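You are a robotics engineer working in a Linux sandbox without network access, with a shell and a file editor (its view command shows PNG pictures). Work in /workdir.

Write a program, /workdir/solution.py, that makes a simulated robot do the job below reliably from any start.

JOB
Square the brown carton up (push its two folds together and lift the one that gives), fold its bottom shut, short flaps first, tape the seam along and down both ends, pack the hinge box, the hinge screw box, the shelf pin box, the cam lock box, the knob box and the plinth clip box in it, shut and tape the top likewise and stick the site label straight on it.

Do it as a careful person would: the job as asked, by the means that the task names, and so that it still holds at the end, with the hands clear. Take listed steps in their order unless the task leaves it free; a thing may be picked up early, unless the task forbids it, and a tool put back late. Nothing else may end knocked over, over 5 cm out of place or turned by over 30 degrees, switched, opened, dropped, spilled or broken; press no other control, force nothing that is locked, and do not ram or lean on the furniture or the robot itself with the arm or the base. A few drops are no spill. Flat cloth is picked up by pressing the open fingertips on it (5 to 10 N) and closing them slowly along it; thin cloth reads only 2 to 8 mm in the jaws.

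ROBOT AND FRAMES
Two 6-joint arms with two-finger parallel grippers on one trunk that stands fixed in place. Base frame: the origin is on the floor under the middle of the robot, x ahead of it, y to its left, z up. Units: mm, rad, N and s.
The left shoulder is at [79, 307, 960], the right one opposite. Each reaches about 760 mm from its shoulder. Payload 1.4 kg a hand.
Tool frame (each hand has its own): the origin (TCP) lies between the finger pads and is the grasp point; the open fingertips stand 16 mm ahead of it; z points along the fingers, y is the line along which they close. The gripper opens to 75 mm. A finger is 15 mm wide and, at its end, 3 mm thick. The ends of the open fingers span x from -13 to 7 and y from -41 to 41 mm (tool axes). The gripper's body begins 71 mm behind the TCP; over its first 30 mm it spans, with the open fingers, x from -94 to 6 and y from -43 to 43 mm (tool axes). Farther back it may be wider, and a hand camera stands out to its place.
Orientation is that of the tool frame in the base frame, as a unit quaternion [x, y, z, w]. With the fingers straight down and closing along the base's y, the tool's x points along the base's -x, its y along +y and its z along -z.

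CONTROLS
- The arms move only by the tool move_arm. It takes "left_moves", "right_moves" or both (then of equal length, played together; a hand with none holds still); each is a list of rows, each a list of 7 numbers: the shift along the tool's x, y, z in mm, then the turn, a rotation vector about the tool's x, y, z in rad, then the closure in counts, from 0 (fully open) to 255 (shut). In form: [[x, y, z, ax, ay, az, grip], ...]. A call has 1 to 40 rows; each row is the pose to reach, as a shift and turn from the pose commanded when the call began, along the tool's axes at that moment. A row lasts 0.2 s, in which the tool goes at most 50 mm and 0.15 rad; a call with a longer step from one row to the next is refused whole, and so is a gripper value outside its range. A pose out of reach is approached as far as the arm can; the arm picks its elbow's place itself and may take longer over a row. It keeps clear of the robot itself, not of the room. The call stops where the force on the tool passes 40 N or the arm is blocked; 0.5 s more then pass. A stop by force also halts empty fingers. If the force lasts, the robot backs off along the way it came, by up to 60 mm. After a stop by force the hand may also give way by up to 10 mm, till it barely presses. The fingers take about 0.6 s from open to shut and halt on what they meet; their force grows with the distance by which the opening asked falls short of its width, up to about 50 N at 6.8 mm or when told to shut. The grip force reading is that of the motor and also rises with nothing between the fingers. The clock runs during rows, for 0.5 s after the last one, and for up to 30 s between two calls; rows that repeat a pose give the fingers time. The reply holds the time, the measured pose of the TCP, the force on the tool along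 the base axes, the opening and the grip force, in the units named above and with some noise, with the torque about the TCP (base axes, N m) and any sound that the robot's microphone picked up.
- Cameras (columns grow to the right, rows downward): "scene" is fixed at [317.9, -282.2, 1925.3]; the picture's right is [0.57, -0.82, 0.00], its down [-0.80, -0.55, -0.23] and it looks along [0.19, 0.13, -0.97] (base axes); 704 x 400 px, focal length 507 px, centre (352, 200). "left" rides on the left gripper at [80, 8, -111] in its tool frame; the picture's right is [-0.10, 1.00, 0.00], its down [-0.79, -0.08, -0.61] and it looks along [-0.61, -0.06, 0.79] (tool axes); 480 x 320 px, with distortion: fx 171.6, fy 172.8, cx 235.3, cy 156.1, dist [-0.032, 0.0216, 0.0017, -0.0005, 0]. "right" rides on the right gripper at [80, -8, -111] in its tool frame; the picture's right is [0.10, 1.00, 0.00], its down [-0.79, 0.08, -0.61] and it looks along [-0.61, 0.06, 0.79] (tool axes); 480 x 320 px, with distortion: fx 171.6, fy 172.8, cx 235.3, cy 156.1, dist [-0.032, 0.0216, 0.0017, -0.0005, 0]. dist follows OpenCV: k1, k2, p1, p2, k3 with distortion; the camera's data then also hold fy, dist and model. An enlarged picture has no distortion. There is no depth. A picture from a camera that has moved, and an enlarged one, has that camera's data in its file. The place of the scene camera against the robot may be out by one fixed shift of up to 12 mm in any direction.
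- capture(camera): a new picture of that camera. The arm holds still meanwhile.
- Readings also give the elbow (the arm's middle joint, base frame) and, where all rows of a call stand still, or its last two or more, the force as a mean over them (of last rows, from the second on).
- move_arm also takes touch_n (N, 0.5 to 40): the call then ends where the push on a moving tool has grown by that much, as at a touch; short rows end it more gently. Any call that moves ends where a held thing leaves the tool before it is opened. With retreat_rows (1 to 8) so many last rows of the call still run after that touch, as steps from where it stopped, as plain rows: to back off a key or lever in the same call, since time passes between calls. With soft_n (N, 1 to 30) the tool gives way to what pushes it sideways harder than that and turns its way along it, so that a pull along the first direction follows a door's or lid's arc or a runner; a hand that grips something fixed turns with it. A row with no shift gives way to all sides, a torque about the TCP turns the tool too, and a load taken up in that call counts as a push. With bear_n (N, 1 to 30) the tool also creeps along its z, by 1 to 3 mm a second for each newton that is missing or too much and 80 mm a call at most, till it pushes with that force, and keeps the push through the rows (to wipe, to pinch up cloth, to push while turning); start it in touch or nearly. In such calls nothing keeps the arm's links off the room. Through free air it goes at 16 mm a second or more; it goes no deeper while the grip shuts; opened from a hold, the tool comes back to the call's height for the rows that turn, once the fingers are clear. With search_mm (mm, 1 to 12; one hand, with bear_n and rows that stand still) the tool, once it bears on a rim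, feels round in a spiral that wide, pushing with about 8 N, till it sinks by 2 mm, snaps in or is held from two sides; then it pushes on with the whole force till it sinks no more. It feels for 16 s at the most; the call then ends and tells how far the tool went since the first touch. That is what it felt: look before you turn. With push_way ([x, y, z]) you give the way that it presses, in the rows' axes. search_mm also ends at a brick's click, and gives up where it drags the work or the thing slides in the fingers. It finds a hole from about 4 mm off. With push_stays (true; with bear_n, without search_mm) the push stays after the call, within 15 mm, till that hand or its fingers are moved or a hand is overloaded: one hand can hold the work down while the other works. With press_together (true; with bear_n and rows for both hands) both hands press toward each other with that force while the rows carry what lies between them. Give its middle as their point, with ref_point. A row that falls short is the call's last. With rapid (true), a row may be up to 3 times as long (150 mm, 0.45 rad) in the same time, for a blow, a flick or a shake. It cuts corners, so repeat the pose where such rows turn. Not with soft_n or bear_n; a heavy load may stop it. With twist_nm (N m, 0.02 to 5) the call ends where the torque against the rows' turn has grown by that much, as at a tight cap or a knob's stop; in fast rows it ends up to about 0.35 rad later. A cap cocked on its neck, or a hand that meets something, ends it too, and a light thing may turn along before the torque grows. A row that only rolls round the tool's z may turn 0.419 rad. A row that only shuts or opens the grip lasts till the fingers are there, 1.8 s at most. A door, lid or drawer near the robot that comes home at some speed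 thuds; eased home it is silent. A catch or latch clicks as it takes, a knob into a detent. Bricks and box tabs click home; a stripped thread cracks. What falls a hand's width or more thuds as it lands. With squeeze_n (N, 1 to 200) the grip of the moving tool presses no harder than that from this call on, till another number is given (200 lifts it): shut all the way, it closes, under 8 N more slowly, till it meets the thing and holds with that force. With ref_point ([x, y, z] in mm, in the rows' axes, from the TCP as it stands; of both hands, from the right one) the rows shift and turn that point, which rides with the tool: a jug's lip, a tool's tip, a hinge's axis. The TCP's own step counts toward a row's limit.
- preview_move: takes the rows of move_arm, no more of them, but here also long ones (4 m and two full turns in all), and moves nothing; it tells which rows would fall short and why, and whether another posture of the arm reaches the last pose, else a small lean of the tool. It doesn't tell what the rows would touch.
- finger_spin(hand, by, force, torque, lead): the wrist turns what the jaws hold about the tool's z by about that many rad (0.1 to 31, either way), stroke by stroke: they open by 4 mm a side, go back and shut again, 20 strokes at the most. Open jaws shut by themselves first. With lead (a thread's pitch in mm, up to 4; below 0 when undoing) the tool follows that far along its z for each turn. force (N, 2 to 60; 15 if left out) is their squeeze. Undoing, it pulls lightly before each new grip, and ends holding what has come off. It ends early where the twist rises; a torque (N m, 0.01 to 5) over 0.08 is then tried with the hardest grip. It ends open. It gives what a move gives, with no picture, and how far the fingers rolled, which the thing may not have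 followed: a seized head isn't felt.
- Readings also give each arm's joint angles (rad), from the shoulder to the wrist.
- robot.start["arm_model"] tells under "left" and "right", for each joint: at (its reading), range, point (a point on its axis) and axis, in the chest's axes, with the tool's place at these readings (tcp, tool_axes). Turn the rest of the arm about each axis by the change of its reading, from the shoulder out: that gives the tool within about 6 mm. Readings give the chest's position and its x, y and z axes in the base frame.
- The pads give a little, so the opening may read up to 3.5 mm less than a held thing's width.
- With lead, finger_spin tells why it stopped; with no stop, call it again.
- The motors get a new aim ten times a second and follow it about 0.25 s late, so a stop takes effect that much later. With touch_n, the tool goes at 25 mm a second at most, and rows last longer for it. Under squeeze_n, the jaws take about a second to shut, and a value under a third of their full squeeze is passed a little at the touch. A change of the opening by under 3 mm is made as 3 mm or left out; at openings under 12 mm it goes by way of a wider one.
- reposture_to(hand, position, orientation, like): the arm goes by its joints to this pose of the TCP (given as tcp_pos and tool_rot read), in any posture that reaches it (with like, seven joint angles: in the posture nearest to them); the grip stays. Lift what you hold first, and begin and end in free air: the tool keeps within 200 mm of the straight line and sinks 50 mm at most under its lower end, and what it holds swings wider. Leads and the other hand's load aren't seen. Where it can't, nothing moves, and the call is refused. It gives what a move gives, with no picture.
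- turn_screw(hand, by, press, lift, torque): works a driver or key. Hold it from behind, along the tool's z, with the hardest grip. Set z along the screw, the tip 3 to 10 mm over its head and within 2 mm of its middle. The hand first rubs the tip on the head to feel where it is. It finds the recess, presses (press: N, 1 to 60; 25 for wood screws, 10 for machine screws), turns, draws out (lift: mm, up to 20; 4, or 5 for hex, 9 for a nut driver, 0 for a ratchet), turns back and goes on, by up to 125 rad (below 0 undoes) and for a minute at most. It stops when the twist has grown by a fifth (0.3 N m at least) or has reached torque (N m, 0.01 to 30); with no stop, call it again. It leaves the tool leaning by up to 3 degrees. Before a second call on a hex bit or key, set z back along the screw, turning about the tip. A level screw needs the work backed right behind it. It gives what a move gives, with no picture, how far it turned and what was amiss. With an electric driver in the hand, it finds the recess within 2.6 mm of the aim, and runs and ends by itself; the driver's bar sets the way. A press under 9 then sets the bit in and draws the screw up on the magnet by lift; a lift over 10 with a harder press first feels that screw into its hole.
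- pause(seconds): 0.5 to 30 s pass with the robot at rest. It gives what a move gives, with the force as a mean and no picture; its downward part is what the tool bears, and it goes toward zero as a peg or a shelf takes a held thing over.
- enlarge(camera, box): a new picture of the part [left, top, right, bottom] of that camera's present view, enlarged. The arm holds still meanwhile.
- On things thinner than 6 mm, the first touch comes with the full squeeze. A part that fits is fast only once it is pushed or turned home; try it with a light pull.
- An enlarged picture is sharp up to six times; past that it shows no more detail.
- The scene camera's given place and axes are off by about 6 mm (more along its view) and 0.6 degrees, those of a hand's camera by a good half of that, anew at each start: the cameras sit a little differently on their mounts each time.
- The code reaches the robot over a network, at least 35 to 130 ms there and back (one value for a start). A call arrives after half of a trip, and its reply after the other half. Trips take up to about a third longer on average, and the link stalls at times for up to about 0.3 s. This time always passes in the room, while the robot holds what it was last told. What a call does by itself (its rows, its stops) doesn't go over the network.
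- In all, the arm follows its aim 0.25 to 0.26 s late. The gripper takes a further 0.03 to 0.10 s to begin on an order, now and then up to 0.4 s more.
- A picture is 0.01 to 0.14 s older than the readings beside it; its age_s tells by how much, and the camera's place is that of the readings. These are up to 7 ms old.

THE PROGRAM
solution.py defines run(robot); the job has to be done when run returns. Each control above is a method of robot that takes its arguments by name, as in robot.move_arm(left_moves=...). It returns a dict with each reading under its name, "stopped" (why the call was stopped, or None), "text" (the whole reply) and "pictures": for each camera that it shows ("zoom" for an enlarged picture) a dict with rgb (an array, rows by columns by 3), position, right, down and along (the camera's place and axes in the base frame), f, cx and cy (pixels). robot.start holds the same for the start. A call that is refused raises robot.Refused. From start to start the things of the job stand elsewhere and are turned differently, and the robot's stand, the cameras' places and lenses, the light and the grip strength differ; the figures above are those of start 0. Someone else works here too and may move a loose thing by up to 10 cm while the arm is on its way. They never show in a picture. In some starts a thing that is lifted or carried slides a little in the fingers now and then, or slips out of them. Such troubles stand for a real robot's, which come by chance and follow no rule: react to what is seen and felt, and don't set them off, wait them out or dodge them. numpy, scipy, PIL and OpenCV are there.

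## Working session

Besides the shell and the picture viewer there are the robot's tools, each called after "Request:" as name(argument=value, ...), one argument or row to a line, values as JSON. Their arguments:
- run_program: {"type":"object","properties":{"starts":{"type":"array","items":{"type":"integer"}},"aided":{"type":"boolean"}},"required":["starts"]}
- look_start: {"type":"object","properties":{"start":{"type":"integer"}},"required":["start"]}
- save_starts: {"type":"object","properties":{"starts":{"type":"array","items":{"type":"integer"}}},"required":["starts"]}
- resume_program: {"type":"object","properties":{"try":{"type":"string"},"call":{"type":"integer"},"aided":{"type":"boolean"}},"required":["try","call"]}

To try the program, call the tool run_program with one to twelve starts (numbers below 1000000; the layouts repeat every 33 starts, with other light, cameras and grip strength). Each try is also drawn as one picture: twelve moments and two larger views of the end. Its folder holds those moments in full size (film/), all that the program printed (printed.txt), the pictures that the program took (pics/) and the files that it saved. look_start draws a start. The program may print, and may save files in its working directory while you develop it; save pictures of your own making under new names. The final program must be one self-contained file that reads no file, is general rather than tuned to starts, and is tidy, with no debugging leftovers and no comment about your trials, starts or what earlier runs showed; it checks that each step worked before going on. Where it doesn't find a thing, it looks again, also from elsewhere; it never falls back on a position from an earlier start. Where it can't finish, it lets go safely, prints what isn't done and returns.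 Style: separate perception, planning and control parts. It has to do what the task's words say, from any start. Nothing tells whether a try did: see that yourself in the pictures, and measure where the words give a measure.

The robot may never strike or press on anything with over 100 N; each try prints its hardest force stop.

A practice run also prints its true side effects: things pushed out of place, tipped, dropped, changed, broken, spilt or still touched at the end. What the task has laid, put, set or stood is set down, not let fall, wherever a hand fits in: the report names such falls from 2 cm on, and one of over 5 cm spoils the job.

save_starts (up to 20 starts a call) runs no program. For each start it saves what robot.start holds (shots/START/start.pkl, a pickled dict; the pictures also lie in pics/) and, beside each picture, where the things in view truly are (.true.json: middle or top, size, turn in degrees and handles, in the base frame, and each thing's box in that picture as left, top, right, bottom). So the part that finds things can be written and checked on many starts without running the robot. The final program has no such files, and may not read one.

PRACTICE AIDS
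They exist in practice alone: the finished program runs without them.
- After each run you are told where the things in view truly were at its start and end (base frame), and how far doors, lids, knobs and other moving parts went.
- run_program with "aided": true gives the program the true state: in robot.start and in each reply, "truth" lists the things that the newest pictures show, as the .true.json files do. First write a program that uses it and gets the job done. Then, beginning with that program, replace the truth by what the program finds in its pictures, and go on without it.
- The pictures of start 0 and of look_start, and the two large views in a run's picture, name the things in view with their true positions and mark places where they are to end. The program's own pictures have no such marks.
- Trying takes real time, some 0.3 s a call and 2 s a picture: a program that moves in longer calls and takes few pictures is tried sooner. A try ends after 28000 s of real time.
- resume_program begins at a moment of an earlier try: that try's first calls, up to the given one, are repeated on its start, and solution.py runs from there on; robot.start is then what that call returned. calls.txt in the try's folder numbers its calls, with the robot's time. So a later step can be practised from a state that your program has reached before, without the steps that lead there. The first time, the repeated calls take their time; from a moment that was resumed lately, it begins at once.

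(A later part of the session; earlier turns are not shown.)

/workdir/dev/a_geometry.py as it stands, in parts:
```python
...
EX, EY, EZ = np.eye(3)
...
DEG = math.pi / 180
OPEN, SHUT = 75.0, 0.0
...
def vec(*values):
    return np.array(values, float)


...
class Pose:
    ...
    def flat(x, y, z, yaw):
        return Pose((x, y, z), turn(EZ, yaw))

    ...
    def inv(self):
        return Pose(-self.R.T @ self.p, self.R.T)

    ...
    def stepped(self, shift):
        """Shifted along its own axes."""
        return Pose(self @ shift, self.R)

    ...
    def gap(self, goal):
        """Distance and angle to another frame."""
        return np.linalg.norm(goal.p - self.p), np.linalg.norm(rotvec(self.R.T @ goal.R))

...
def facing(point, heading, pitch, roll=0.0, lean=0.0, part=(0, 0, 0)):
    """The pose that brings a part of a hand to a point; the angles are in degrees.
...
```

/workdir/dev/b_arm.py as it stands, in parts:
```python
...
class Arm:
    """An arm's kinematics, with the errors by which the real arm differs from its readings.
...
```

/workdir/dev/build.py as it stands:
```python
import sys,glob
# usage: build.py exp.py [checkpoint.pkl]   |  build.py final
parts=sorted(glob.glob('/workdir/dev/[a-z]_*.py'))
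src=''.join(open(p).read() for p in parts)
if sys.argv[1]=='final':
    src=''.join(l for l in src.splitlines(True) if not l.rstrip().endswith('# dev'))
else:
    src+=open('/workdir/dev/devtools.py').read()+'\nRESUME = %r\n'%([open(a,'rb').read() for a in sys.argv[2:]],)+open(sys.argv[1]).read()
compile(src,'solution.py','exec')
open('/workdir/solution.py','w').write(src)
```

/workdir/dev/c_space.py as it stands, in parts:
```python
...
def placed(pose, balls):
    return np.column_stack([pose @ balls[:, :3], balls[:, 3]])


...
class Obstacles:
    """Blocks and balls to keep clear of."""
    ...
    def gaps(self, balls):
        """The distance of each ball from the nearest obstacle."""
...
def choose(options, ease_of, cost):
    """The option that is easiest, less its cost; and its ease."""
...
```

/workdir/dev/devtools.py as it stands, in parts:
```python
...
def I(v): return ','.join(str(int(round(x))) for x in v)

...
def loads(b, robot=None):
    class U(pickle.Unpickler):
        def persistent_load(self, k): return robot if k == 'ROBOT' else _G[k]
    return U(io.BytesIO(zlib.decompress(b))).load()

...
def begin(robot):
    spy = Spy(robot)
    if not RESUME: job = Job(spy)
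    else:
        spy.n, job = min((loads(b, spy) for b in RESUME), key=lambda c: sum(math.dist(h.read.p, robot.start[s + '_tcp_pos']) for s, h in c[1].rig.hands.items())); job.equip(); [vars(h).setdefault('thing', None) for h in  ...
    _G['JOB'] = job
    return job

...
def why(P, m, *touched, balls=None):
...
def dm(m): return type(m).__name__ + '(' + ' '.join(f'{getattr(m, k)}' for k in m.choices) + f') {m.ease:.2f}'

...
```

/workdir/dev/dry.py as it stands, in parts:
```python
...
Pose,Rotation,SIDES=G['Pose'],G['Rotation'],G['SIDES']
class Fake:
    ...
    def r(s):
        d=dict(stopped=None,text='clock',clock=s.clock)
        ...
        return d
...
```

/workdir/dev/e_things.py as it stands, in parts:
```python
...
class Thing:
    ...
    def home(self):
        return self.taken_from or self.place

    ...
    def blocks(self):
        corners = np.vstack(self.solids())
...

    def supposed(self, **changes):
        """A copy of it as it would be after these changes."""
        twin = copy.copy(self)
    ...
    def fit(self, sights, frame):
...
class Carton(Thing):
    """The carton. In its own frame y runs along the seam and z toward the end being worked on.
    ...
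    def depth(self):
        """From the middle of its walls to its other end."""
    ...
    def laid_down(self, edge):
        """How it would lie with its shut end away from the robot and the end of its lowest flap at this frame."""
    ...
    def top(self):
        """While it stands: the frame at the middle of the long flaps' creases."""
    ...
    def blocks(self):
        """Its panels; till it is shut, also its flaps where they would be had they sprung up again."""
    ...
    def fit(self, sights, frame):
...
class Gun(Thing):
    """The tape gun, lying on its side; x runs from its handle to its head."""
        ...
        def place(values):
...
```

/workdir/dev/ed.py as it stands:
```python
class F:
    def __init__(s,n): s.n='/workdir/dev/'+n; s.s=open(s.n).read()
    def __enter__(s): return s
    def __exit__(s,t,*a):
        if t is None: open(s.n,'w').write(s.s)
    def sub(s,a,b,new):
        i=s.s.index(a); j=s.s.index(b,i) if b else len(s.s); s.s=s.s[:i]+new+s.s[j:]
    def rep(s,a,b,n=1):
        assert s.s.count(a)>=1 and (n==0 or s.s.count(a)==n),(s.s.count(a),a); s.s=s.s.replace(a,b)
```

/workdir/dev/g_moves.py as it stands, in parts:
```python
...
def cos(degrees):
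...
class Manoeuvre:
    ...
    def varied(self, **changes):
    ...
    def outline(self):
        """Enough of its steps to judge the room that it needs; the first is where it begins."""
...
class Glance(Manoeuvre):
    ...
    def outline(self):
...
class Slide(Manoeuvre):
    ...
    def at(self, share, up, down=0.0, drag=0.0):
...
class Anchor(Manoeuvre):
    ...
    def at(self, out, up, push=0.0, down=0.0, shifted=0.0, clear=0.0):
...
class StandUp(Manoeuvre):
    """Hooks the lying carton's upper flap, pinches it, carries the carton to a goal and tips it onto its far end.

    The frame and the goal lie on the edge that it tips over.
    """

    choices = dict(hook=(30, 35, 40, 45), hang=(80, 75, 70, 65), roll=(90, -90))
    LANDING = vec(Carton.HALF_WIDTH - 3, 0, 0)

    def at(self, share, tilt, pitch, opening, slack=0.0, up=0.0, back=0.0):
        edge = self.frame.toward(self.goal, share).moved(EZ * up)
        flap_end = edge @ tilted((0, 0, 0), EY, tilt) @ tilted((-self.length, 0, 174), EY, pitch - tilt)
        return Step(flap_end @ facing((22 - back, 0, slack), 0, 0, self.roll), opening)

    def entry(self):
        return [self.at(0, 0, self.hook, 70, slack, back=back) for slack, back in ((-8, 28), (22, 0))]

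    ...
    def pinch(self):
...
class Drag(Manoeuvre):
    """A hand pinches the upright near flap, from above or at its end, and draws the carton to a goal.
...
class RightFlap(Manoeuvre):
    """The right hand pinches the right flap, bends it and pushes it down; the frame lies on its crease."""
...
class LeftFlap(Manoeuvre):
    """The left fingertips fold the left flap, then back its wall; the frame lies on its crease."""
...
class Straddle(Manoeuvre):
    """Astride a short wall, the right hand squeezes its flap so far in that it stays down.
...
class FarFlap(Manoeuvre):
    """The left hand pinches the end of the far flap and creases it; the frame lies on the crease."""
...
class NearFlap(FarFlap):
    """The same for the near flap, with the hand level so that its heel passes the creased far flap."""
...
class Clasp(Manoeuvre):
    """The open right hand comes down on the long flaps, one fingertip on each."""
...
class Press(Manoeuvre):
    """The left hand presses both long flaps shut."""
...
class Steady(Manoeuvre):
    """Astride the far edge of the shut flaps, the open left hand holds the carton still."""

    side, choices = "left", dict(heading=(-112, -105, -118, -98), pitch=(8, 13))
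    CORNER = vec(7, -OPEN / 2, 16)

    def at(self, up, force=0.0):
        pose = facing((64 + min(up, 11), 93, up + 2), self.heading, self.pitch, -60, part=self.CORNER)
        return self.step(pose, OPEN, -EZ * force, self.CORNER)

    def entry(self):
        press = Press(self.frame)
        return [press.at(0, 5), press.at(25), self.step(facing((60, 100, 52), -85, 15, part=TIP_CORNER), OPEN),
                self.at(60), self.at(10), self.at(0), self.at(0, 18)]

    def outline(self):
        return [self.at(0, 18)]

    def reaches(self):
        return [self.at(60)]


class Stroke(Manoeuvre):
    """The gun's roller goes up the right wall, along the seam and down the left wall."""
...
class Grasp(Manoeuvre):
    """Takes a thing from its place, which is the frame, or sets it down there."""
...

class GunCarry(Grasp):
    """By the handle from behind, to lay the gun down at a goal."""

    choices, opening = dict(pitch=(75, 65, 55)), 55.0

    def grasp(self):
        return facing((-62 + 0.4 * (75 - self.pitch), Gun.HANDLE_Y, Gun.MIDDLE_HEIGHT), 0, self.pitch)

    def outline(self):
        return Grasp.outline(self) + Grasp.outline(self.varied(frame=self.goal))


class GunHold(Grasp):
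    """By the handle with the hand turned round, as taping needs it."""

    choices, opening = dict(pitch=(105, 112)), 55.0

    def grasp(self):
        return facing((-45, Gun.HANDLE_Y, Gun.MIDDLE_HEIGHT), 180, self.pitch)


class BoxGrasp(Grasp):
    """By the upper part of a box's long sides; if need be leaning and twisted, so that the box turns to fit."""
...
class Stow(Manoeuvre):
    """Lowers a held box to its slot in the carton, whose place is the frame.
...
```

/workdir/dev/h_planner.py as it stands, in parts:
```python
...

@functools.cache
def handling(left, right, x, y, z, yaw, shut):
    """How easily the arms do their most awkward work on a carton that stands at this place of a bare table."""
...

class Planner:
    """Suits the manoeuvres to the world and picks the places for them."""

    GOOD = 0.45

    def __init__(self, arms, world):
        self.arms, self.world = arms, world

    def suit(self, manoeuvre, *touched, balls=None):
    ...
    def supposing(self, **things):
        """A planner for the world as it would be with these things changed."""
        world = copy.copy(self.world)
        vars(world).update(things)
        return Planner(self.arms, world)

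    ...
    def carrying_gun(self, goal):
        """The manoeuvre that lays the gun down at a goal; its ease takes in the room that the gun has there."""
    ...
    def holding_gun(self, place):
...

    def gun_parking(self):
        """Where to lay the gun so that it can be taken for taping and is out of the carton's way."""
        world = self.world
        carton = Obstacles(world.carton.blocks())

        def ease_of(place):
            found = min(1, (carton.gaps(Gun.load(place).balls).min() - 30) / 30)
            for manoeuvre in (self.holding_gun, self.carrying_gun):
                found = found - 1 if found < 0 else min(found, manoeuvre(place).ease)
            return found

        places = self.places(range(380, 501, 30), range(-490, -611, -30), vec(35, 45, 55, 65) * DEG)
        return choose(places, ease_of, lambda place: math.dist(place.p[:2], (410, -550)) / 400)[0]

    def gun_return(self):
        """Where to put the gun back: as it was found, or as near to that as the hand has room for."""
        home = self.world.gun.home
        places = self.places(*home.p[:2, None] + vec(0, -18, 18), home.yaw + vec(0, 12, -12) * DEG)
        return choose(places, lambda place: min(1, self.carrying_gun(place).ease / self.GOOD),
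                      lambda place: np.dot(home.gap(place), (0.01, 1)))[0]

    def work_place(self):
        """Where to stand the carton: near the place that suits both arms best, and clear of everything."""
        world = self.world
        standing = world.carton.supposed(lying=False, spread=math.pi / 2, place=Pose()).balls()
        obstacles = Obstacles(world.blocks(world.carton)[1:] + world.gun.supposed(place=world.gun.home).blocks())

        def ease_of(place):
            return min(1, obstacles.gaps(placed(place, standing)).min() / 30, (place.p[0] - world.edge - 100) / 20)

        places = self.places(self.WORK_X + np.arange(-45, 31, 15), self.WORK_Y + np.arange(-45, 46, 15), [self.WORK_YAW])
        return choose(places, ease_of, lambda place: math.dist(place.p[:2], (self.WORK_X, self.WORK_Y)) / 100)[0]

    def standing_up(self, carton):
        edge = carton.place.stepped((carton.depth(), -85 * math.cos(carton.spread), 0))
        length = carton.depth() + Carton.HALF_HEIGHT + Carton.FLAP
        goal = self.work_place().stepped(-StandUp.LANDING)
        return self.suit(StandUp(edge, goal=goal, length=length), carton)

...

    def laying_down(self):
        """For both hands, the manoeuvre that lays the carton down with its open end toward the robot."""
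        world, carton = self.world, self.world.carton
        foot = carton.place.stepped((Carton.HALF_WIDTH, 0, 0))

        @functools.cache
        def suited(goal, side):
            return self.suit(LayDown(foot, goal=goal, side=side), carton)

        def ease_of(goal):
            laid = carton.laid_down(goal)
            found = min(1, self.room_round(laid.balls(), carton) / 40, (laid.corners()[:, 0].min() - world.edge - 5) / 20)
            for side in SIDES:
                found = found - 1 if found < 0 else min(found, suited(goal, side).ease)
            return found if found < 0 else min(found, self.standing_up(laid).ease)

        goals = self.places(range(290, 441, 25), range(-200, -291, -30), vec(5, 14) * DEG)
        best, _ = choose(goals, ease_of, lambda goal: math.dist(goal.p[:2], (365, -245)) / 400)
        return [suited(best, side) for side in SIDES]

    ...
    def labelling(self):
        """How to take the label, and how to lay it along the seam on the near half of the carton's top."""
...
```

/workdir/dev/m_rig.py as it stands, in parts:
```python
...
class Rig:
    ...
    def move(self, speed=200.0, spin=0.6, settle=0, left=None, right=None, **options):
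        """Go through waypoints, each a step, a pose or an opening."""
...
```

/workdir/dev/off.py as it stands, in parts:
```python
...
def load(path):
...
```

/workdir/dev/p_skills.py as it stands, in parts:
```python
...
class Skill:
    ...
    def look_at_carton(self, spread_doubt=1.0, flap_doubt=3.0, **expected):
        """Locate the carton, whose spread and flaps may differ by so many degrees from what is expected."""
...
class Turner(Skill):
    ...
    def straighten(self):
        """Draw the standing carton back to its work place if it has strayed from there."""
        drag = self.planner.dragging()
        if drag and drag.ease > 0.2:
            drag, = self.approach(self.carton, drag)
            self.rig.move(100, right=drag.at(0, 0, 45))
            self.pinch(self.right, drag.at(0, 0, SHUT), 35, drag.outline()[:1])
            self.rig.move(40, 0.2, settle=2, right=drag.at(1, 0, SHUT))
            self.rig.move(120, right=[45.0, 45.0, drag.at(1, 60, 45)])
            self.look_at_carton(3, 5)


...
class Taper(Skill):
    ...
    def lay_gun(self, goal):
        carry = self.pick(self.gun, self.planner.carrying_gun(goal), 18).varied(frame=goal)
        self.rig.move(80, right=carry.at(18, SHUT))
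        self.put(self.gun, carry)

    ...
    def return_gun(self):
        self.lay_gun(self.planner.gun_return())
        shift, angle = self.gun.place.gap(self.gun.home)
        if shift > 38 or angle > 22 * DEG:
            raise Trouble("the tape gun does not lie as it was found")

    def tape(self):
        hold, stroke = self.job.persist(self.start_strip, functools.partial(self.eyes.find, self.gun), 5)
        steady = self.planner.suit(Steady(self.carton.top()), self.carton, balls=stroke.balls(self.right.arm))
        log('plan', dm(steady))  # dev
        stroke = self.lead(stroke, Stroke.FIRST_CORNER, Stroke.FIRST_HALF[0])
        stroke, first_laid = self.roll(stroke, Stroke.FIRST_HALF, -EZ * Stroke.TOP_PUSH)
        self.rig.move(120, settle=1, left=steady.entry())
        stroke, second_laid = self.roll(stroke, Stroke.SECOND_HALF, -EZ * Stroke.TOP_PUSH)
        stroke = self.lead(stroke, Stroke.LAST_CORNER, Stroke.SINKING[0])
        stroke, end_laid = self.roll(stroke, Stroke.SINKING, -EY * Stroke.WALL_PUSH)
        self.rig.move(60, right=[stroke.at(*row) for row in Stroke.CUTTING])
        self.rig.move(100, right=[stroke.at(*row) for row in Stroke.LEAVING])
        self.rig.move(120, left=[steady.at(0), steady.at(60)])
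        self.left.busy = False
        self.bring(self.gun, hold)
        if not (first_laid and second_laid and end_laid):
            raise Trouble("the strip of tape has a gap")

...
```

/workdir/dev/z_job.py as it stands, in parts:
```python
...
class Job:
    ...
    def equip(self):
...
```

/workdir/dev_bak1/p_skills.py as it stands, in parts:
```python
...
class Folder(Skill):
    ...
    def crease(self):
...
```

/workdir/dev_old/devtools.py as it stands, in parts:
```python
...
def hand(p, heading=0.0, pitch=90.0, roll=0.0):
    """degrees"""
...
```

```bash
cd /workdir/dev && python3 - <<'E'
from ed import *
with F('h_planner.py') as f:
    f.sub("    def work_place(self):","    def laying_down(self):",'''    def work_place(self, shut, *gone):
        """Where to stand the carton: well within reach, clear of everything, and in the end clear of the gun's own place."""
        world = self.world
        standing = world.carton.standing(Pose(), shut).balls()
        obstacles = Obstacles(world.blocks(world.carton, *gone)[1:])
        gun_at_home = Obstacles(world.gun.supposed(place=world.gun.home).blocks())

        def ease_of(place):
            balls = placed(place, standing)
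            found = min(obstacles.gaps(balls).min() / 30, gun_at_home.gaps(balls).min() / 20 if shut else 1,
                        (place.p[0] - world.edge - 90) / 20)
            return found - 2 if found < 0.2 else min(found, handling(*self.arms.values(), *place.p, place.yaw, shut))

        places = self.places(range(425, 501, 15), range(-300, -224, 15), vec(21, 24, 27) * DEG)
        best = Pose.flat(455, -285, world.height, 24 * DEG)
        return choose(places, ease_of, lambda place: np.dot(best.gap(place), (1 / 200, 1)))[0]

    def standing_up(self, carton):
        edge = carton.place.stepped((carton.depth(), -85 * math.cos(carton.spread), 0))
        length = carton.depth() + Carton.HALF_HEIGHT + Carton.FLAP
        landing = EX * (Carton.HALF_WIDTH - (15 if carton.other_end_shut else 0))
        goal = self.work_place(carton.other_end_shut).stepped(-landing)
        return self.suit(StandUp(edge, goal=goal, length=length, landing=landing), carton)

    def dragging(self):
        """The manoeuvre that takes the standing carton to its work place; None if it is near enough."""
        carton = self.world.carton
        goal = self.work_place(carton.other_end_shut)
        shift, angle = carton.place.gap(goal)
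        if shift < 14 and angle < 2.5 * DEG:
            return None
        return self.suit(Drag(carton.crease(Carton.NEAR), goal=carton.supposed(place=goal).crease(Carton.NEAR)), carton)

''')
    f.rep('''        carton = Obstacles(world.carton.blocks())
''','''        at_work = [world.carton.standing(self.work_place(shut, world.gun), shut) for shut in (False, True)]
        carton = Obstacles([block for each in (world.carton, *at_work) for block in each.blocks()])
''')
    f.rep("range(-490, -611, -30)","range(-505, -641, -15)")
with F('g_moves.py') as f:
    f.rep("    LANDING = vec(Carton.HALF_WIDTH - 3, 0, 0)\n","")
with F('p_skills.py') as f:
    f.rep("StandUp.LANDING","plan.landing",0)
    f.sub("            self.rig.move(100, right=drag.at(0, 0, 45))","            self.look_at_carton(3, 5)",'''            hand, goal = self.rig.hands[drag.side], drag.at(1, 0, SHUT).pose
            self.rig.move(100, **{hand.side: drag.at(0, 0, 45)})
            self.pinch(hand, drag.at(0, 0, SHUT), 35, drag.outline()[:1])
            self.rig.move(40, 0.2, settle=2, **{hand.side: goal})
            self.rig.move(40, 0.2, settle=2, **{hand.side: goal @ hand.at.inv() @ goal})
            self.carton.place = drag.goal @ drag.frame.inv() @ self.carton.place
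            self.rig.move(120, **{hand.side: [goal, 45.0, 45.0, drag.outline()[-1]]})
''')
E
cat dry.py; cat > /tmp/t.py <<'E'
exec(open('/workdir/dev/off.py').read()); exec(open('/workdir/dev/devtools.py').read())
import sys
Ls=loads(open('/workdir/dev/layouts.pkl','rb').read())
arms={s:Arm(s) for s in SIDES}
for k in range(int(sys.argv[1]),20,2):
    w=Ls[k]; P=Planner(arms,w); t=time.time(); out=[f'{k} e{w.edge:.0f} gun {I(w.gun.place.p[:2])}']
    def f(p): return f'{I(p.p[:2])}/{p.yaw/DEG:.0f}'
    w.gun.taken_from=w.gun.place
    p0=P.work_place(False); w.carton=w.carton.standing(p0,False); out.append(f(p0))
    g=P.gun_parking(); out.append('park '+f(g)+f' {P.carrying_gun(g).ease:.1f} {P.holding_gun(g).ease:.1f}'); w.gun.place=g
    for shut in (False,True):
        p=P.work_place(shut); c=w.carton
        if not shut: d=P.dragging(); out.append(dm(d) if d else '')
        c=w.carton=c.standing(p,shut); c.flaps=np.zeros(4)
        ms=[P.suit(m,c) for m in (RightFlap(c.crease(1)),LeftFlap(c.crease(0)),Straddle(c.crease(1),inward=1),FarFlap(c.crease(3),start=0),NearFlap(c.crease(2),start=0),Clasp(c.top()),Press(c.top()),Steady(c.top()))]+[P.holding_gun(g)]
        if not shut:
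            ld=P.laying_down(); ms+=ld+[P.standing_up(c.laid_down(ld[0].goal))]
            for b in w.boxes: b.loose=False
        else:
            c.flaps=np.full(4,math.pi/2); r=P.gun_return(); ms.append(P.carrying_gun(r)); out.append('ret '+I(vec(*r.gap(w.gun.home))*(1,1/DEG))); w.gun.place=r; ms+=P.labelling()
        m=min(ms,key=lambda m:m.ease); out.append(f'| {f(p)} h{handling(*arms.values(),*p.p,p.yaw,shut):.1f} {type(m).__name__} {m.ease:.1f}')
    print(*out,f'{time.time()-t:.0f}s')
E
export OMP_NUM_THREADS=1; (timeout 500 python3 /tmp/t.py 0 > /tmp/o0 2>&1 & timeout 500 python3 /tmp/t.py 1 > /tmp/o1 2>&1; wait); sort -n /tmp/o0 /tmp/o1
```

```text
# dry.py: run /workdir/solution.py against an ideal robot (no physics)
import pickle,sys,os,numpy as np
os.chdir('/tmp'); G={}; import re; src=open('/workdir/solution.py').read(); i=src.index('    def approach(self, thing'); src=src[:i]+re.sub(r'if [^\n]*\.gap [^\n]*:','if 0:',src[i:]); src=src.replace('if not 7 < flat - self.span() < 32','if 0').replace('if self.span() < 380','if 0').replace('TIP_CORNER)[2] > 10','TIP_CORNER)[2] > 1000'); exec(compile(src,'/workdir/solution.py','exec'),G)
Pose,Rotation,SIDES=G['Pose'],G['Rotation'],G['SIDES']
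class Fake:
    class Refused(Exception): pass
    def __init__(s):
        s.start=pickle.load(open(f'/workdir/shots/{sys.argv[1] if len(sys.argv)>1 else 7}/start.pkl','rb')); s.pics=s.start['pictures']; s.clock=0
        s.P={h:Pose(s.start[h+'_tcp_pos'],Rotation.from_quat(s.start[h+'_tool_rot']).as_matrix()) for h in SIDES}; s.g={h:0 for h in SIDES}
        if G['RESUME']:
            H=G['loads'](G['RESUME'][0])[1].rig.hands; s.P={h:H[h].told for h in SIDES}; s.g={h:255-H[h].opening*3.4 for h in SIDES}
        s.start.update(s.r())
    def r(s):
        d=dict(stopped=None,text='clock',clock=s.clock)
        for h in SIDES: d.update({h+'_tcp_pos':s.P[h].p,h+'_tool_rot':Rotation.from_matrix(s.P[h].R).as_quat(),h+'_contact_force':[0,0,0],h+'_moment':[0,0,0],h+'_finger_gap':75*(1-s.g[h]/255)})
        return d
    def move_arm(s,**k):
        for h in SIDES:
            if h+'_moves' in k:
                P=[Pose()]+[Pose(r[:3],G['spun'](r[3:6])) for r in k[h+'_moves']]; g=np.max([a.gap(b) for a,b in zip(P,P[1:])],0); assert g[0]<50 and g[1]<.15,g
                r=k[h+'_moves'][-1]; s.P[h]=s.P[h]@P[-1]; s.g[h]=r[6]; n=len(k[h+'_moves'])
        s.clock+=n*.2+.6; return s.r()
    def reposture_to(s,hand,position,orientation): s.P[hand]=Pose(position,Rotation.from_quat(orientation).as_matrix()); return s.r()
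    def pause(s,seconds): return s.r()
    def capture(s,camera): return dict(pictures=s.pics,text='clock')
    def enlarge(s,camera,box): return dict(pictures={'zoom':s.pics[camera]},text='clock')
G['DRY']=True; G['Hand'].holds=lambda s,t:True; G['taped_share']=lambda *a:1
def survey(s):
    w=G['loads'](open('/workdir/dev/layouts.pkl','rb').read())[int(sys.argv[1])]; w.boxes.sort(key=lambda b: [k[0] for k in G['Box'].KINDS].index(b.name))
    for a,b in zip((s.world.carton,s.world.gun,s.world.label,s.world.card,*s.world.boxes),(w.carton,w.gun,w.label,w.card,*w.boxes)): a.place=b.place
    s.world.edge=round(w.edge/50-.3)*50
    for h in (s.rig.right,s.rig.left): s.step_aside(h)
    s.world.surveyed=True
G['Lookout'].survey=survey; G['Lookout'].boxes_moved=lambda s:False; G['Lookout'].find=lambda *a,**k: None
G['log']=lambda *a: print(*[f'{x:.2f}' if isinstance(x,float) else x for x in a]) if str(a[0]).strip().startswith(('??','plan','TROUBLE','GAVE')) else None
f=Fake(); G['run'](f); print('dry ok',round(f.clock),'s')
0 e351 gun 567,-662 470,-300/21 park 410,-565/55 0.1 1.0  | 470,-300/21 h1.0 RightFlap 1.0 ret 18,0 | 470,-285/24 h1.0 GunCarry 0.7 5s
1 e200 gun 434,-490 440,-255/24 park 410,-580/35 1.0 1.0 Drag(left 12) 1.00 | 455,-285/24 h1.0 RightFlap 1.0 ret 0,0 | 500,-270/24 h1.0 RightFlap 1.0 4s
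2 e351 gun 596,-574 470,-270/24 park 410,-550/45 -1.0 1.0  | 470,-270/24 h1.0 RightFlap 1.0 ret 0,12 | 485,-285/24 h1.0 NearFlap 1.0 3s
3 e350 gun 620,-622 470,-285/24 park 440,-580/45 0.9 1.0  | 470,-285/24 h1.0 RightFlap 1.0 ret 0,0 | 470,-285/24 h1.0 GunCarry 0.9 2s
4 e301 gun 501,-590 455,-285/24 park 410,-580/35 1.0 1.0  | 455,-285/24 h1.0 RightFlap 1.0 ret 0,0 | 455,-285/24 h0.9 NearFlap 0.9 1s
5 e251 gun 536,-568 455,-285/24 park 410,-580/35 1.0 1.0  | 455,-285/24 h1.0 RightFlap 1.0 ret 0,0 | 455,-285/24 h0.9 NearFlap 0.9 1s
6 e249 gun 459,-584 455,-285/24 park 410,-580/35 1.0 1.0  | 455,-285/24 h1.0 RightFlap 1.0 ret 0,0 | 455,-285/24 h0.9 NearFlap 0.9 1s
7 e252 gun 457,-511 440,-285/24 park 410,-580/35 1.0 1.0 Drag(left 12) 1.00 | 455,-285/24 h1.0 RightFlap 1.0 ret 0,0 | 455,-285/24 h0.9 NearFlap 0.9 1s
8 e303 gun 548,-508 455,-285/24 park 410,-580/35 0.9 1.0  | 455,-285/24 h1.0 RightFlap 1.0 ret 0,0 | 455,-285/24 h0.9 NearFlap 0.9 2s
9 e230 gun 448,-601 455,-285/24 park 410,-580/35 1.0 1.0  | 455,-285/24 h1.0 RightFlap 1.0 ret 0,0 | 455,-285/24 h0.9 Steady 0.5 2s
10 e300 gun 518,-652 455,-285/21 park 410,-595/35 1.0 1.0  | 455,-285/21 h1.0 RightFlap 1.0 ret 0,0 | 455,-285/24 h0.9 Steady 0.9 2s
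11 e252 gun 527,-522 455,-285/24 park 410,-580/35 1.0 1.0  | 455,-285/24 h1.0 RightFlap 1.0 ret 0,0 | 455,-285/24 h0.9 NearFlap 0.9 1s
12 e349 gun 578,-556 470,-270/24 park 440,-580/45 1.0 1.0  | 470,-270/24 h1.0 RightFlap 1.0 ret 0,0 | 470,-285/24 h1.0 RightFlap 1.0 2s
13 e200 gun 422,-616 455,-285/24 park 410,-580/35 1.0 1.0  | 455,-285/24 h1.0 RightFlap 1.0 ret 0,0 | 455,-285/24 h0.9 NearFlap 0.9 1s
14 e351 gun 566,-646 470,-270/24 park 410,-550/45 -1.1 1.0  | 470,-270/24 h1.0 RightFlap 1.0 ret 0,0 | 485,-285/24 h1.0 GunCarry -5.8 2s
15 e250 gun 470,-514 455,-285/24 park 410,-580/35 1.0 1.0  | 455,-285/24 h1.0 RightFlap 1.0 ret 0,0 | 455,-285/24 h0.9 NearFlap 0.9 1s
16 e301 gun 566,-658 455,-285/24 park 410,-580/65 -5.8 -1.1  | 455,-285/24 h1.0 GunHold -1.1 ret 0,0 | 455,-285/24 h0.9 GunCarry -5.8 4s
17 e202 gun 422,-664 455,-285/24 park 410,-580/35 1.0 1.0  | 455,-285/24 h1.0 RightFlap 1.0 ret 0,0 | 455,-285/24 h0.9 Steady -0.9 3s
18 e200 gun 450,-585 455,-285/24 park 410,-580/35 1.0 1.0  | 455,-285/24 h1.0 RightFlap 1.0 ret 0,0 | 455,-285/24 h0.9 Steady 0.9 3s
19 e300 gun 572,-538 455,-285/24 park 410,-580/35 1.0 1.0  | 455,-285/24 h1.0 RightFlap 1.0 ret 0,0 | 455,-285/24 h0.9 NearFlap 0.9 1s
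```

```bash
cd /workdir/dev && cp /tmp/t.py lay_check.py; cat > /tmp/t.py <<'E'
exec(open('/workdir/dev/off.py').read()); exec(open('/workdir/dev/devtools.py').read())
Ls=loads(open('/workdir/dev/layouts.pkl','rb').read())
arms={s:Arm(s) for s in SIDES}
for k in (0,2,14,16):
    w=Ls[k]; P=Planner(arms,w); w.gun.taken_from=w.gun.place
    w.carton=w.carton.standing(P.work_place(False),False)
    m=P.suit(GunCarry(w.gun.place,goal=w.gun.place),w.gun); print(k,'gun',I(w.gun.place.p),round(w.gun.place.yaw/DEG),dm(m),why(P,m,w.gun),'card',I(w.card.place.p),round(w.card.place.yaw/DEG))
    at_work = [w.carton.standing(P.work_place(shut, w.gun), shut) for shut in (False, True)]
    carton = Obstacles([block for each in (w.carton, *at_work) for block in each.blocks()])
    if k in (2,):
      for yaw in (25,35,45,55,65):
        for y in (-550,-580,-610):
            print(yaw,y,' | '.join(f'{carton.gaps(Gun.load(p).balls).min():.0f} h{P.holding_gun(p).ease:.1f} c{P.carrying_gun(p).ease:.1f} e{Gun.load(p).balls[:,0].min()-w.edge:.0f}' for p in P.places(range(380,501,30),[y],[yaw*DEG])))
for k in (9,17):
    w=Ls[k]; P=Planner(arms,w)
    for b in w.boxes: b.loose=False
    c=w.carton=w.carton.standing(P.work_place(True),True); m=P.suit(Steady(c.top()),c); print(k,dm(m),why(P,m,c),I(w.label.place.p),w.label.place.yaw/DEG)
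E
python3 /tmp/t.py
```

```text
0 gun 567,-662,740 2 GunCarry(55) 0.07 step0 joints -44,70,29,55,25,-41 card 814,-430,740 0
2 gun 596,-574,740 24 GunCarry(75) -5.77 step0 joints None card 784,-424,740 4
25 -550 48 h1.0 c-4.2 e-89 | 41 h1.0 c-2.7 e-59 | 46 h1.0 c-1.2 e-29 | 58 h0.9 c-5.8 e1 | 70 h0.7 c-5.8 e31
25 -580 76 h1.0 c-4.2 e-89 | 71 h1.0 c-2.7 e-59 | 74 h1.0 c-1.2 e-29 | 85 h1.0 c-5.8 e1 | 97 h0.9 c-5.8 e31
25 -610 105 h1.0 c-4.2 e-89 | 101 h1.0 c-2.7 e-59 | 104 h1.0 c-1.2 e-29 | 113 h1.0 c-5.8 e1 | 125 h1.0 c-5.8 e31
35 -550 47 h1.0 c-3.5 e-74 | 37 h1.0 c-2.0 e-44 | 39 h1.0 c-5.8 e-14 | 51 h1.0 c-5.8 e16 | 63 h1.0 c-5.8 e46
35 -580 75 h1.0 c-3.5 e-74 | 67 h1.0 c-2.0 e-44 | 68 h1.0 c-5.8 e-14 | 78 h1.0 c-5.8 e16 | 90 h1.0 c-5.8 e46
35 -610 103 h1.0 c-3.5 e-74 | 97 h1.0 c-2.0 e-44 | 98 h1.0 c-5.8 e-14 | 106 h1.0 c-5.8 e16 | 118 h-1.3 c-5.8 e46
45 -550 44 h1.0 c-2.5 e-56 | 37 h1.0 c-1.0 e-26 | 35 h1.0 c-5.8 e4 | 44 h1.0 c-5.8 e34 | 57 h1.0 c-5.8 e64
45 -580 73 h1.0 c-2.5 e-56 | 66 h1.0 c-1.0 e-26 | 64 h1.0 c-5.8 e4 | 72 h1.0 c-5.8 e34 | 84 h-5.8 c-5.8 e64
45 -610 103 h1.0 c-2.5 e-56 | 95 h1.0 c-1.0 e-26 | 94 h0.5 c-5.8 e4 | 100 h-5.8 c-5.8 e34 | 111 h-5.8 c-5.8 e64
55 -550 41 h1.0 c-1.5 e-35 | 35 h1.0 c-5.8 e-5 | 32 h1.0 c-5.8 e25 | 40 h0.8 c-5.8 e55 | 52 h-5.8 c-5.8 e85
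55 -580 69 h1.0 c-1.5 e-35 | 65 h1.0 c-5.8 e-5 | 62 h0.5 c-5.8 e25 | 67 h-5.8 c-5.8 e55 | 79 h-5.8 c-5.8 e85
55 -610 98 h0.7 c-1.5 e-35 | 95 h-1.7 c-5.8 e-5 | 92 h-5.8 c-5.8 e25 | 96 h-5.8 c-5.8 e55 | 107 h-5.8 c-5.8 e85
65 -550 21 h1.0 c-5.8 e-12 | 31 h1.0 c-5.8 e18 | 33 h0.4 c-5.8 e48 | 36 h-5.8 c-5.8 e78 | 48 h-5.8 c-5.8 e108
65 -580 49 h0.7 c-5.8 e-12 | 61 h-1.1 c-5.8 e18 | 62 h-5.8 c-5.8 e48 | 65 h-5.8 c-5.8 e78 | 76 h-5.8 c-5.8 e108
65 -610 76 h-5.8 c-5.8 e-12 | 88 h-5.8 c-5.8 e18 | 92 h-5.8 c-5.8 e48 | 95 h-5.8 c-5.8 e78 | 103 h-5.8 c-5.8 e108
14 gun 566,-646,740 32 GunCarry(75) -5.77 step0 joints None card 808,-316,740 0
16 gun 566,-658,740 24 GunCarry(75) -5.77 step0 joints None card 766,-472,740 8
9 Steady(-118 13) 0.47 step0 ball28 site l 3mm 541,4,740 -2.0
17 Steady(-112 13) -0.91 step0 ball28 site l -3mm 515,-25,740 0.001034095564901784
```

```bash
cd /workdir/dev && python3 - <<'E'
from ed import *
with F('h_planner.py') as f:
    f.sub("@functools.cache\ndef handling(","class Planner:","")
    f.rep("        self.arms, self.world = arms, world\n","        self.arms, self.world, self.rated = arms, world, {}\n")
    f.rep('''        world = copy.copy(self.world)
        vars(world).update(things)
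        return Planner(self.arms, world)''','''        planner = copy.copy(self)
        planner.world = copy.copy(self.world)
        vars(planner.world).update(things)
        return planner''')
    f.rep("handling(*self.arms.values(), *place.p, place.yaw, shut))","self.handling(place, shut))")
    f.rep('''    def work_place(self''','''    def handling(self, place, shut):
        """How easily the arms do their most awkward work on a carton that stands at this place."""
        key, world = (*place.p, place.yaw, shut), self.world
        if key not in self.rated:
            carton, movable = Carton().standing(place, shut), (world.carton, world.gun, *world.boxes)
            stroke = Stroke(carton.top(), grasp=GunHold(None, pitch=105).grasp())
            grasp = BoxGrasp(None, box=world.boxes[0], pitch=84, lean=0, twist=0).grasp()
            awkward = [NearFlap(carton.crease(Carton.NEAR), start=0), FarFlap(carton.crease(Carton.FAR), start=0),
                       RightFlap(carton.crease(Carton.RIGHT)), stroke,
                       *[Stow(place, slot=Pose.flat(30, 0, 7, -math.pi / 2), grasp=grasp)] * shut]
            found = min(self.suit(manoeuvre, *movable).ease for manoeuvre in awkward)
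            self.rated[key] = found if found < 0 else min(found, self.steadying(stroke, *movable).ease)
        return self.rated[key]

    def work_place(self''')
    f.rep('''    def gun_parking(self):''','''    def steadying(self, stroke, *touched):
        return self.suit(Steady(stroke.frame), *touched, balls=stroke.balls(self.arms["right"]) + (0, 0, 0, 10))

    def gun_parking(self):''')
    f.rep("range(-300, -224, 15)","range(-330, -224, 15)")
with F('g_moves.py') as f:
    f.rep("pitch=(8, 13))","pitch=(8, 13, 20, 27))")
    f.rep("choices, opening = dict(pitch=(75, 65, 55)), 55.0","choices, opening, rise = dict(pitch=(75, 65, 55, 48, 42)), 55.0, 55.0")
    f.rep("-62 + 0.4 * (75 - self.pitch)","np.interp(self.pitch, (55, 75), (-54, -62))")
with F('p_skills.py') as f:
    f.rep("self.planner.suit(Steady(self.carton.top()), self.carton, balls=stroke.balls(self.right.arm))","self.planner.steadying(stroke.varied(frame=self.carton.top()), self.carton)")
with F('lay_check.py') as f:
    f.rep("handling(*arms.values(),*p.p,p.yaw,shut)","P.handling(p,shut)")
with F('devtools.py') as f:
    f.rep("job.equip();","job.equip(); job.planner.rated = {};")
with F('dry.py') as f:
    f.rep("G['taped_share']=lambda *a:1","G['Lookout'].hold_on_gun=lambda s,g:g")
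    f.rep("text='clock',clock","text='clock heard: rip',clock")
E
export OMP_NUM_THREADS=1; (timeout 500 python3 lay_check.py 0 > /tmp/o0 2>&1 & timeout 500 python3 lay_check.py 1 > /tmp/o1 2>&1; wait); sort -n /tmp/o0 /tmp/o1
```

```text
0 e351 gun 567,-662 470,-300/21 park 470,-580/35 1.0 1.0  | 470,-300/21 h1.0 RightFlap 1.0 ret 0,0 | 470,-285/24 h1.0 RightFlap 1.0 4s
1 e200 gun 434,-490 440,-255/24 park 410,-580/35 1.0 1.0 Drag(left 12) 1.00 | 455,-285/24 h1.0 RightFlap 1.0 ret 0,0 | 500,-270/24 h1.0 RightFlap 1.0 5s
2 e351 gun 596,-574 470,-270/24 park 470,-565/35 1.0 1.0  | 470,-270/24 h1.0 RightFlap 1.0 ret 0,0 | 470,-285/24 h1.0 RightFlap 1.0 2s
3 e350 gun 620,-622 470,-285/24 park 440,-580/45 1.0 1.0  | 470,-285/24 h1.0 RightFlap 1.0 ret 0,0 | 470,-285/24 h1.0 RightFlap 1.0 2s
4 e301 gun 501,-590 455,-285/24 park 410,-580/35 1.0 1.0  | 455,-285/24 h1.0 RightFlap 1.0 ret 0,0 | 455,-285/24 h0.9 NearFlap 0.9 1s
5 e251 gun 536,-568 455,-285/24 park 410,-595/35 1.0 1.0  | 455,-285/24 h1.0 RightFlap 1.0 ret 0,0 | 455,-300/24 h1.0 RightFlap 1.0 1s
6 e249 gun 459,-584 455,-285/24 park 410,-595/35 1.0 1.0  | 455,-285/24 h1.0 RightFlap 1.0 ret 0,0 | 455,-300/24 h1.0 RightFlap 1.0 1s
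7 e252 gun 457,-511 440,-285/24 park 410,-580/35 1.0 1.0 Drag(left 12) 1.00 | 455,-285/24 h1.0 RightFlap 1.0 ret 0,0 | 455,-285/24 h0.9 NearFlap 0.9 1s
8 e303 gun 548,-508 455,-285/24 park 410,-580/35 0.9 1.0  | 455,-285/24 h1.0 RightFlap 1.0 ret 0,0 | 455,-285/24 h0.9 NearFlap 0.9 2s
9 e230 gun 448,-601 455,-285/24 park 410,-595/35 1.0 1.0  | 455,-285/24 h1.0 RightFlap 1.0 ret 0,0 | 455,-300/24 h1.0 RightFlap 1.0 2s
10 e300 gun 518,-652 455,-285/21 park 410,-595/35 1.0 1.0  | 455,-285/21 h1.0 RightFlap 1.0 ret 0,0 | 455,-285/24 h0.9 NearFlap 0.9 3s
11 e252 gun 527,-522 455,-285/24 park 410,-580/35 1.0 1.0  | 455,-285/24 h1.0 RightFlap 1.0 ret 0,0 | 455,-285/24 h0.9 NearFlap 0.9 1s
12 e349 gun 578,-556 470,-270/24 park 410,-580/55 1.0 1.0  | 470,-270/24 h1.0 RightFlap 1.0 ret 0,0 | 470,-285/24 h1.0 RightFlap 1.0 2s
13 e200 gun 422,-616 455,-285/24 park 410,-595/35 1.0 1.0  | 455,-285/24 h1.0 RightFlap 1.0 ret 0,0 | 455,-300/24 h1.0 RightFlap 1.0 1s
14 e351 gun 566,-646 470,-270/24 park 410,-550/45 -1.1 1.0  | 470,-270/24 h1.0 RightFlap 1.0 ret 18,12 | 485,-285/24 h1.0 NearFlap 1.0 4s
15 e250 gun 470,-514 455,-285/24 park 410,-580/35 1.0 1.0  | 455,-285/24 h1.0 RightFlap 1.0 ret 0,0 | 455,-285/24 h0.9 NearFlap 0.9 1s
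16 e301 gun 566,-658 455,-285/24 park 410,-580/65 -5.8 -1.1  | 455,-285/24 h1.0 GunHold -1.1 ret 0,0 | 455,-285/24 h0.9 GunCarry -5.8 4s
17 e202 gun 422,-664 455,-285/24 park 410,-610/35 1.0 1.0  | 455,-285/24 h1.0 RightFlap 1.0 ret 0,0 | 455,-315/24 h1.0 NearFlap 1.0 5s
18 e200 gun 450,-585 455,-285/24 park 410,-595/35 1.0 1.0  | 455,-285/24 h1.0 RightFlap 1.0 ret 0,0 | 455,-300/24 h1.0 RightFlap 1.0 4s
19 e300 gun 572,-538 455,-285/24 park 410,-580/35 1.0 1.0  | 455,-285/24 h1.0 RightFlap 1.0 ret 0,0 | 455,-285/24 h0.9 NearFlap 0.9 1s
```

```bash
cd /workdir/dev && cat > /tmp/t.py <<'E'
exec(open('/workdir/dev/off.py').read()); exec(open('/workdir/dev/devtools.py').read())
Ls=loads(open('/workdir/dev/layouts.pkl','rb').read())
arms={s:Arm(s) for s in SIDES}
for k in (14,16):
    w=Ls[k]; P=Planner(arms,w); w.gun.taken_from=w.gun.place
    w.carton=w.carton.standing(P.work_place(False),False)
    for p in (55,48,42,35):
        m=P.suit(GunCarry(w.gun.place,goal=w.gun.place,pitch=p),w.gun); print(k,'gun',I(w.gun.place.p),round(w.gun.place.yaw/DEG),dm(m),why(P,m,w.gun))
print([(k,I(w.gun.place.p[:2]),round(w.gun.place.yaw/DEG)) for k,w in (Ls.items() if isinstance(Ls,dict) else enumerate(Ls))])
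for s in (0,1,2,3,5,6,7,8):
    n,job=loads(open(f'/workdir/runs/073_start{s}/cp_01.pkl','rb').read()); g=job.world.gun; print(s,I(g.place.p[:2]),round(g.place.yaw/DEG),'layout',I(Ls[s].gun.place.p[:2]))
E
python3 /tmp/t.py; cat mklay.py | head -30
```

```text
14 gun 566,-646,740 32 GunCarry(55) -5.77 step0 joints None
14 gun 566,-646,740 32 GunCarry(48) -5.77 step0 joints None
14 gun 566,-646,740 32 GunCarry(42) -5.77 step0 joints None
14 gun 566,-646,740 32 GunCarry(35) -5.77 step0 joints None
16 gun 566,-658,740 24 GunCarry(55) -5.77 step0 joints None
16 gun 566,-658,740 24 GunCarry(48) -5.77 step0 joints None
16 gun 566,-658,740 24 GunCarry(42) -5.77 step0 joints None
16 gun 566,-658,740 24 GunCarry(35) -5.77 step0 joints None
[(0, '567,-662', 2), (1, '434,-490', -24), (2, '596,-574', 24), (3, '620,-622', -8), (4, '501,-590', 12), (5, '536,-568', -16), (6, '459,-584', 20), (7, '457,-511', 1), (8, '548,-508', -16), (9, '448,-601', 5), (10, '518,-652', 8), (11, '527,-522', 19), (12, '578,-556', -8), (13, '422,-616', 0), (14, '566,-646', 32), (15, '470,-514', 0), (16, '566,-658', 24), (17, '422,-664', 0), (18, '450,-585', 14), (19, '572,-538', 16)]
0 570,-658 2 layout 567,-662
1 426,-486 -26 layout 434,-490
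2 583,-578 21 layout 596,-574
3 614,-627 -9 layout 620,-622
5 519,-567 -16 layout 536,-568
6 465,-577 20 layout 459,-584
7 464,-506 2 layout 457,-511
8 537,-507 -16 layout 548,-508
from off import *
W={};ims=[]
for s in range(20):
    T=truth(s); w=World(); w.carton.place=flat_truth(s).stepped((0,-85,0))
    if s in (0,4,6,7,9,11,18): T=loads(open(f'/tmp/cal{s}.pkl','rb').read())[2]
    for b in w.boxes:
        if b.name in T: b.place=Pose.flat(*T[b.name]['centre'][:2],740,(T[b.name]['yaw']+90)*DEG)
    t=T['site label']; w.label.place=Pose.flat(*t['centre'][:2],740,(t['yaw']+90)*DEG)
    class R: start=pickle.load(open(f'/workdir/shots/{s}/start.pkl','rb'))
    rig=Rig(R); V=[View(R.start['pictures'][c],c) for c in ('scene','right','left')]
    for v in V:
        for h in rig.hands.values():
            p=arm_parts(h.arm,h.arm.joints(h.read),h.read,75); v.hide(p[:3] if h.side==v.camera else p)
        v.white=table_colour([v],740)
    L=[t for t in (w.carton,w.label,*w.boxes[1:]) if t.place]
    c=Calibration({k:h.arm for k,h in rig.hands.items()},V[:1],L)
    for t in L: c.spread[c.slots[t]]=(0.1,0.1,0.001)
    c.spread[c.slots['height']]=0.01; c.solve((40,))
    if 'red tape gun' in T: g=T['red tape gun']; w.gun.place=Pose.flat(*g['centre'][:2],740,g['yaw']*DEG).stepped((4.5,3.5,0))
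    else: w.gun.spot(V[:2],vec(500,-610,740),(220,200),Lookout.SLIGHT_YAW)
    if 'leaflet' in T: t=T['leaflet']; w.card.place=Pose.flat(*t['centre'][:2],740,(t['yaw']+90)*DEG).stepped((-93,0,0))
    else: w.card.spot(V[:2],vec(700,-250,740),(250,280),Lookout.SLIGHT_YAW/2)
    w.edge={9:230,18:200}.get(s) or table_edge(V[:1],740,w.things()); w.surveyed=True; W[s]=w
    fr=Pose.aimed((0,0,740),-EZ,-EY); im=rect(V[0],fr,(-560,1000),(-1000,-120),4,0)
    px=lambda P:(((fr.inv()@P)[:,:2]+(560,1000))/4).astype(np.int32)
    for t in w.things(): cv2.polylines(im,[cv2.convexHull(px(t.corners() if t is not w.card else t.place@cuboid((0,-210,0),(1,210,0))))],True,(0,255,0))
    cv2.polylines(im,[px(np.array([(w.edge,500,0),(w.edge,w.gun.place.p[1]-150,0),(900,w.gun.place.p[1]-150,0)]))],False,(0,0,255)); cv2.putText(im,str(s),(5,20),0,.7,(0,255,255),2); ims.append(im)
    print(s,*[f'{I(t.place.p[:2])}/{t.place.yaw/DEG:.0f}' for t in (w.carton,w.gun,w.card)],round(w.edge),len(w.things()),end=' ; ')
open('layouts.pkl','wb').write(dumps(W)); cv2.imwrite('/tmp/m.png',stack(ims,4))
```

```bash
cd /workdir/dev && python3 - <<'E'
from ed import *
with F('g_moves.py') as f:
    f.sub("class GunCarry(","class GunHold(",'''class GunCarry(Grasp):
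    """By the handle from behind, to lay the gun down at a goal; if need be twisted, so that the gun turns to fit."""

    choices, rise = dict(pitch=(75, 65, 55, 48, 42), twist=(0, -8, -16, -24, -32, -40)), 55.0

    @property
    def opening(self):
        return 55 - self.twist / 2

    def grasp(self):
        return facing((np.interp(self.pitch, (55, 75), (-54, -62)), Gun.HANDLE_Y, Gun.MIDDLE_HEIGHT), self.twist, self.pitch)

    def laying(self):
        return self.varied(frame=self.goal, twist=0)

    def outline(self):
        return Grasp.outline(self) + Grasp.outline(self.laying())


''')
with F('p_skills.py') as f:
    f.rep("18).varied(frame=goal)","18).laying()")
    f.rep("if shift > 38 or angle > 22 * DEG:","if shift > 43 or angle > 26 * DEG:")
with F('h_planner.py') as f:
    f.rep("vec(0, -18, 18), home.yaw + vec(0, 12, -12) * DEG)","vec(0, -13, 13, -25, 25), home.yaw + vec(0, 11, -11, -21) * DEG)")
E
export OMP_NUM_THREADS=1; sed -i 's/for k in range(int(sys.argv\[1\]),20,2)/for k in map(int,sys.argv[1:])/' lay_check.py; python3 lay_check.py 14 16 2; python3 build.py exp/a.py; (for s in 0 2 4 6 8 10 12 14 16 18; do timeout 250 python3 dry.py $s > /tmp/d$s 2>&1; done & for s in 1 3 5 7 9 11 13 15 17 19; do timeout 250 python3 dry.py $s > /tmp/d$s 2>&1; done; wait); for s in $(seq 0 19); do echo "$s: $(grep -v '^plan' /tmp/d$s | tr '\n' ';' | cut -c1-250) $(grep -o '[A-Za-z]*([^)]*) \(-[0-9.]*\|0\.[0-3][0-9]\)' /tmp/d$s | tr '\n' ';' | cut -c1-200)"; done
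```

```text
14 e351 gun 566,-646 470,-270/24 park 440,-580/45 1.0 1.0  | 470,-270/24 h1.0 RightFlap 1.0 ret 0,21 | 470,-285/24 h1.0 RightFlap 1.0 3s
16 e301 gun 566,-658 455,-285/24 park 410,-595/35 1.0 1.0  | 455,-285/24 h1.0 RightFlap 1.0 ret 0,11 | 455,-285/24 h0.9 NearFlap 0.9 3s
2 e351 gun 596,-574 470,-270/24 park 440,-580/45 1.0 1.0  | 470,-270/24 h1.0 RightFlap 1.0 ret 0,0 | 470,-285/24 h1.0 RightFlap 1.0 1s
0: TROUBLE 14 the left hand cannot reach that far;Trying again, since the left hand cannot reach that far.;The carton is packed, taped and labelled.;dry ok 790 s; 
1: The carton is packed, taped and labelled.;dry ok 809 s; 
2: The carton is packed, taped and labelled.;dry ok 772 s; 
3: The carton is packed, taped and labelled.;dry ok 792 s; 
4: The carton is packed, taped and labelled.;dry ok 771 s; 
5: The carton is packed, taped and labelled.;dry ok 780 s; 
6: The carton is packed, taped and labelled.;dry ok 779 s; 
7: The carton is packed, taped and labelled.;dry ok 783 s; 
8: The carton is packed, taped and labelled.;dry ok 802 s; 
9: The carton is packed, taped and labelled.;dry ok 809 s; 
10: The carton is packed, taped and labelled.;dry ok 755 s; 
11: The carton is packed, taped and labelled.;dry ok 787 s; 
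12: The carton is packed, taped and labelled.;dry ok 786 s; 
13: The carton is packed, taped and labelled.;dry ok 795 s; 
14: TROUBLE 14 the left hand cannot reach that far;Trying again, since the left hand cannot reach that far.;The carton is packed, taped and labelled.;dry ok 796 s; BoxGrasp(39 20 15 20) 0.27;
15: The carton is packed, taped and labelled.;dry ok 785 s; 
16: The carton is packed, taped and labelled.;dry ok 772 s; Fork(56) 0.07;
17: The carton is packed, taped and labelled.;dry ok 772 s; 
18: The carton is packed, taped and labelled.;dry ok 792 s; 
19: The carton is packed, taped and labelled.;dry ok 757 s; 
```

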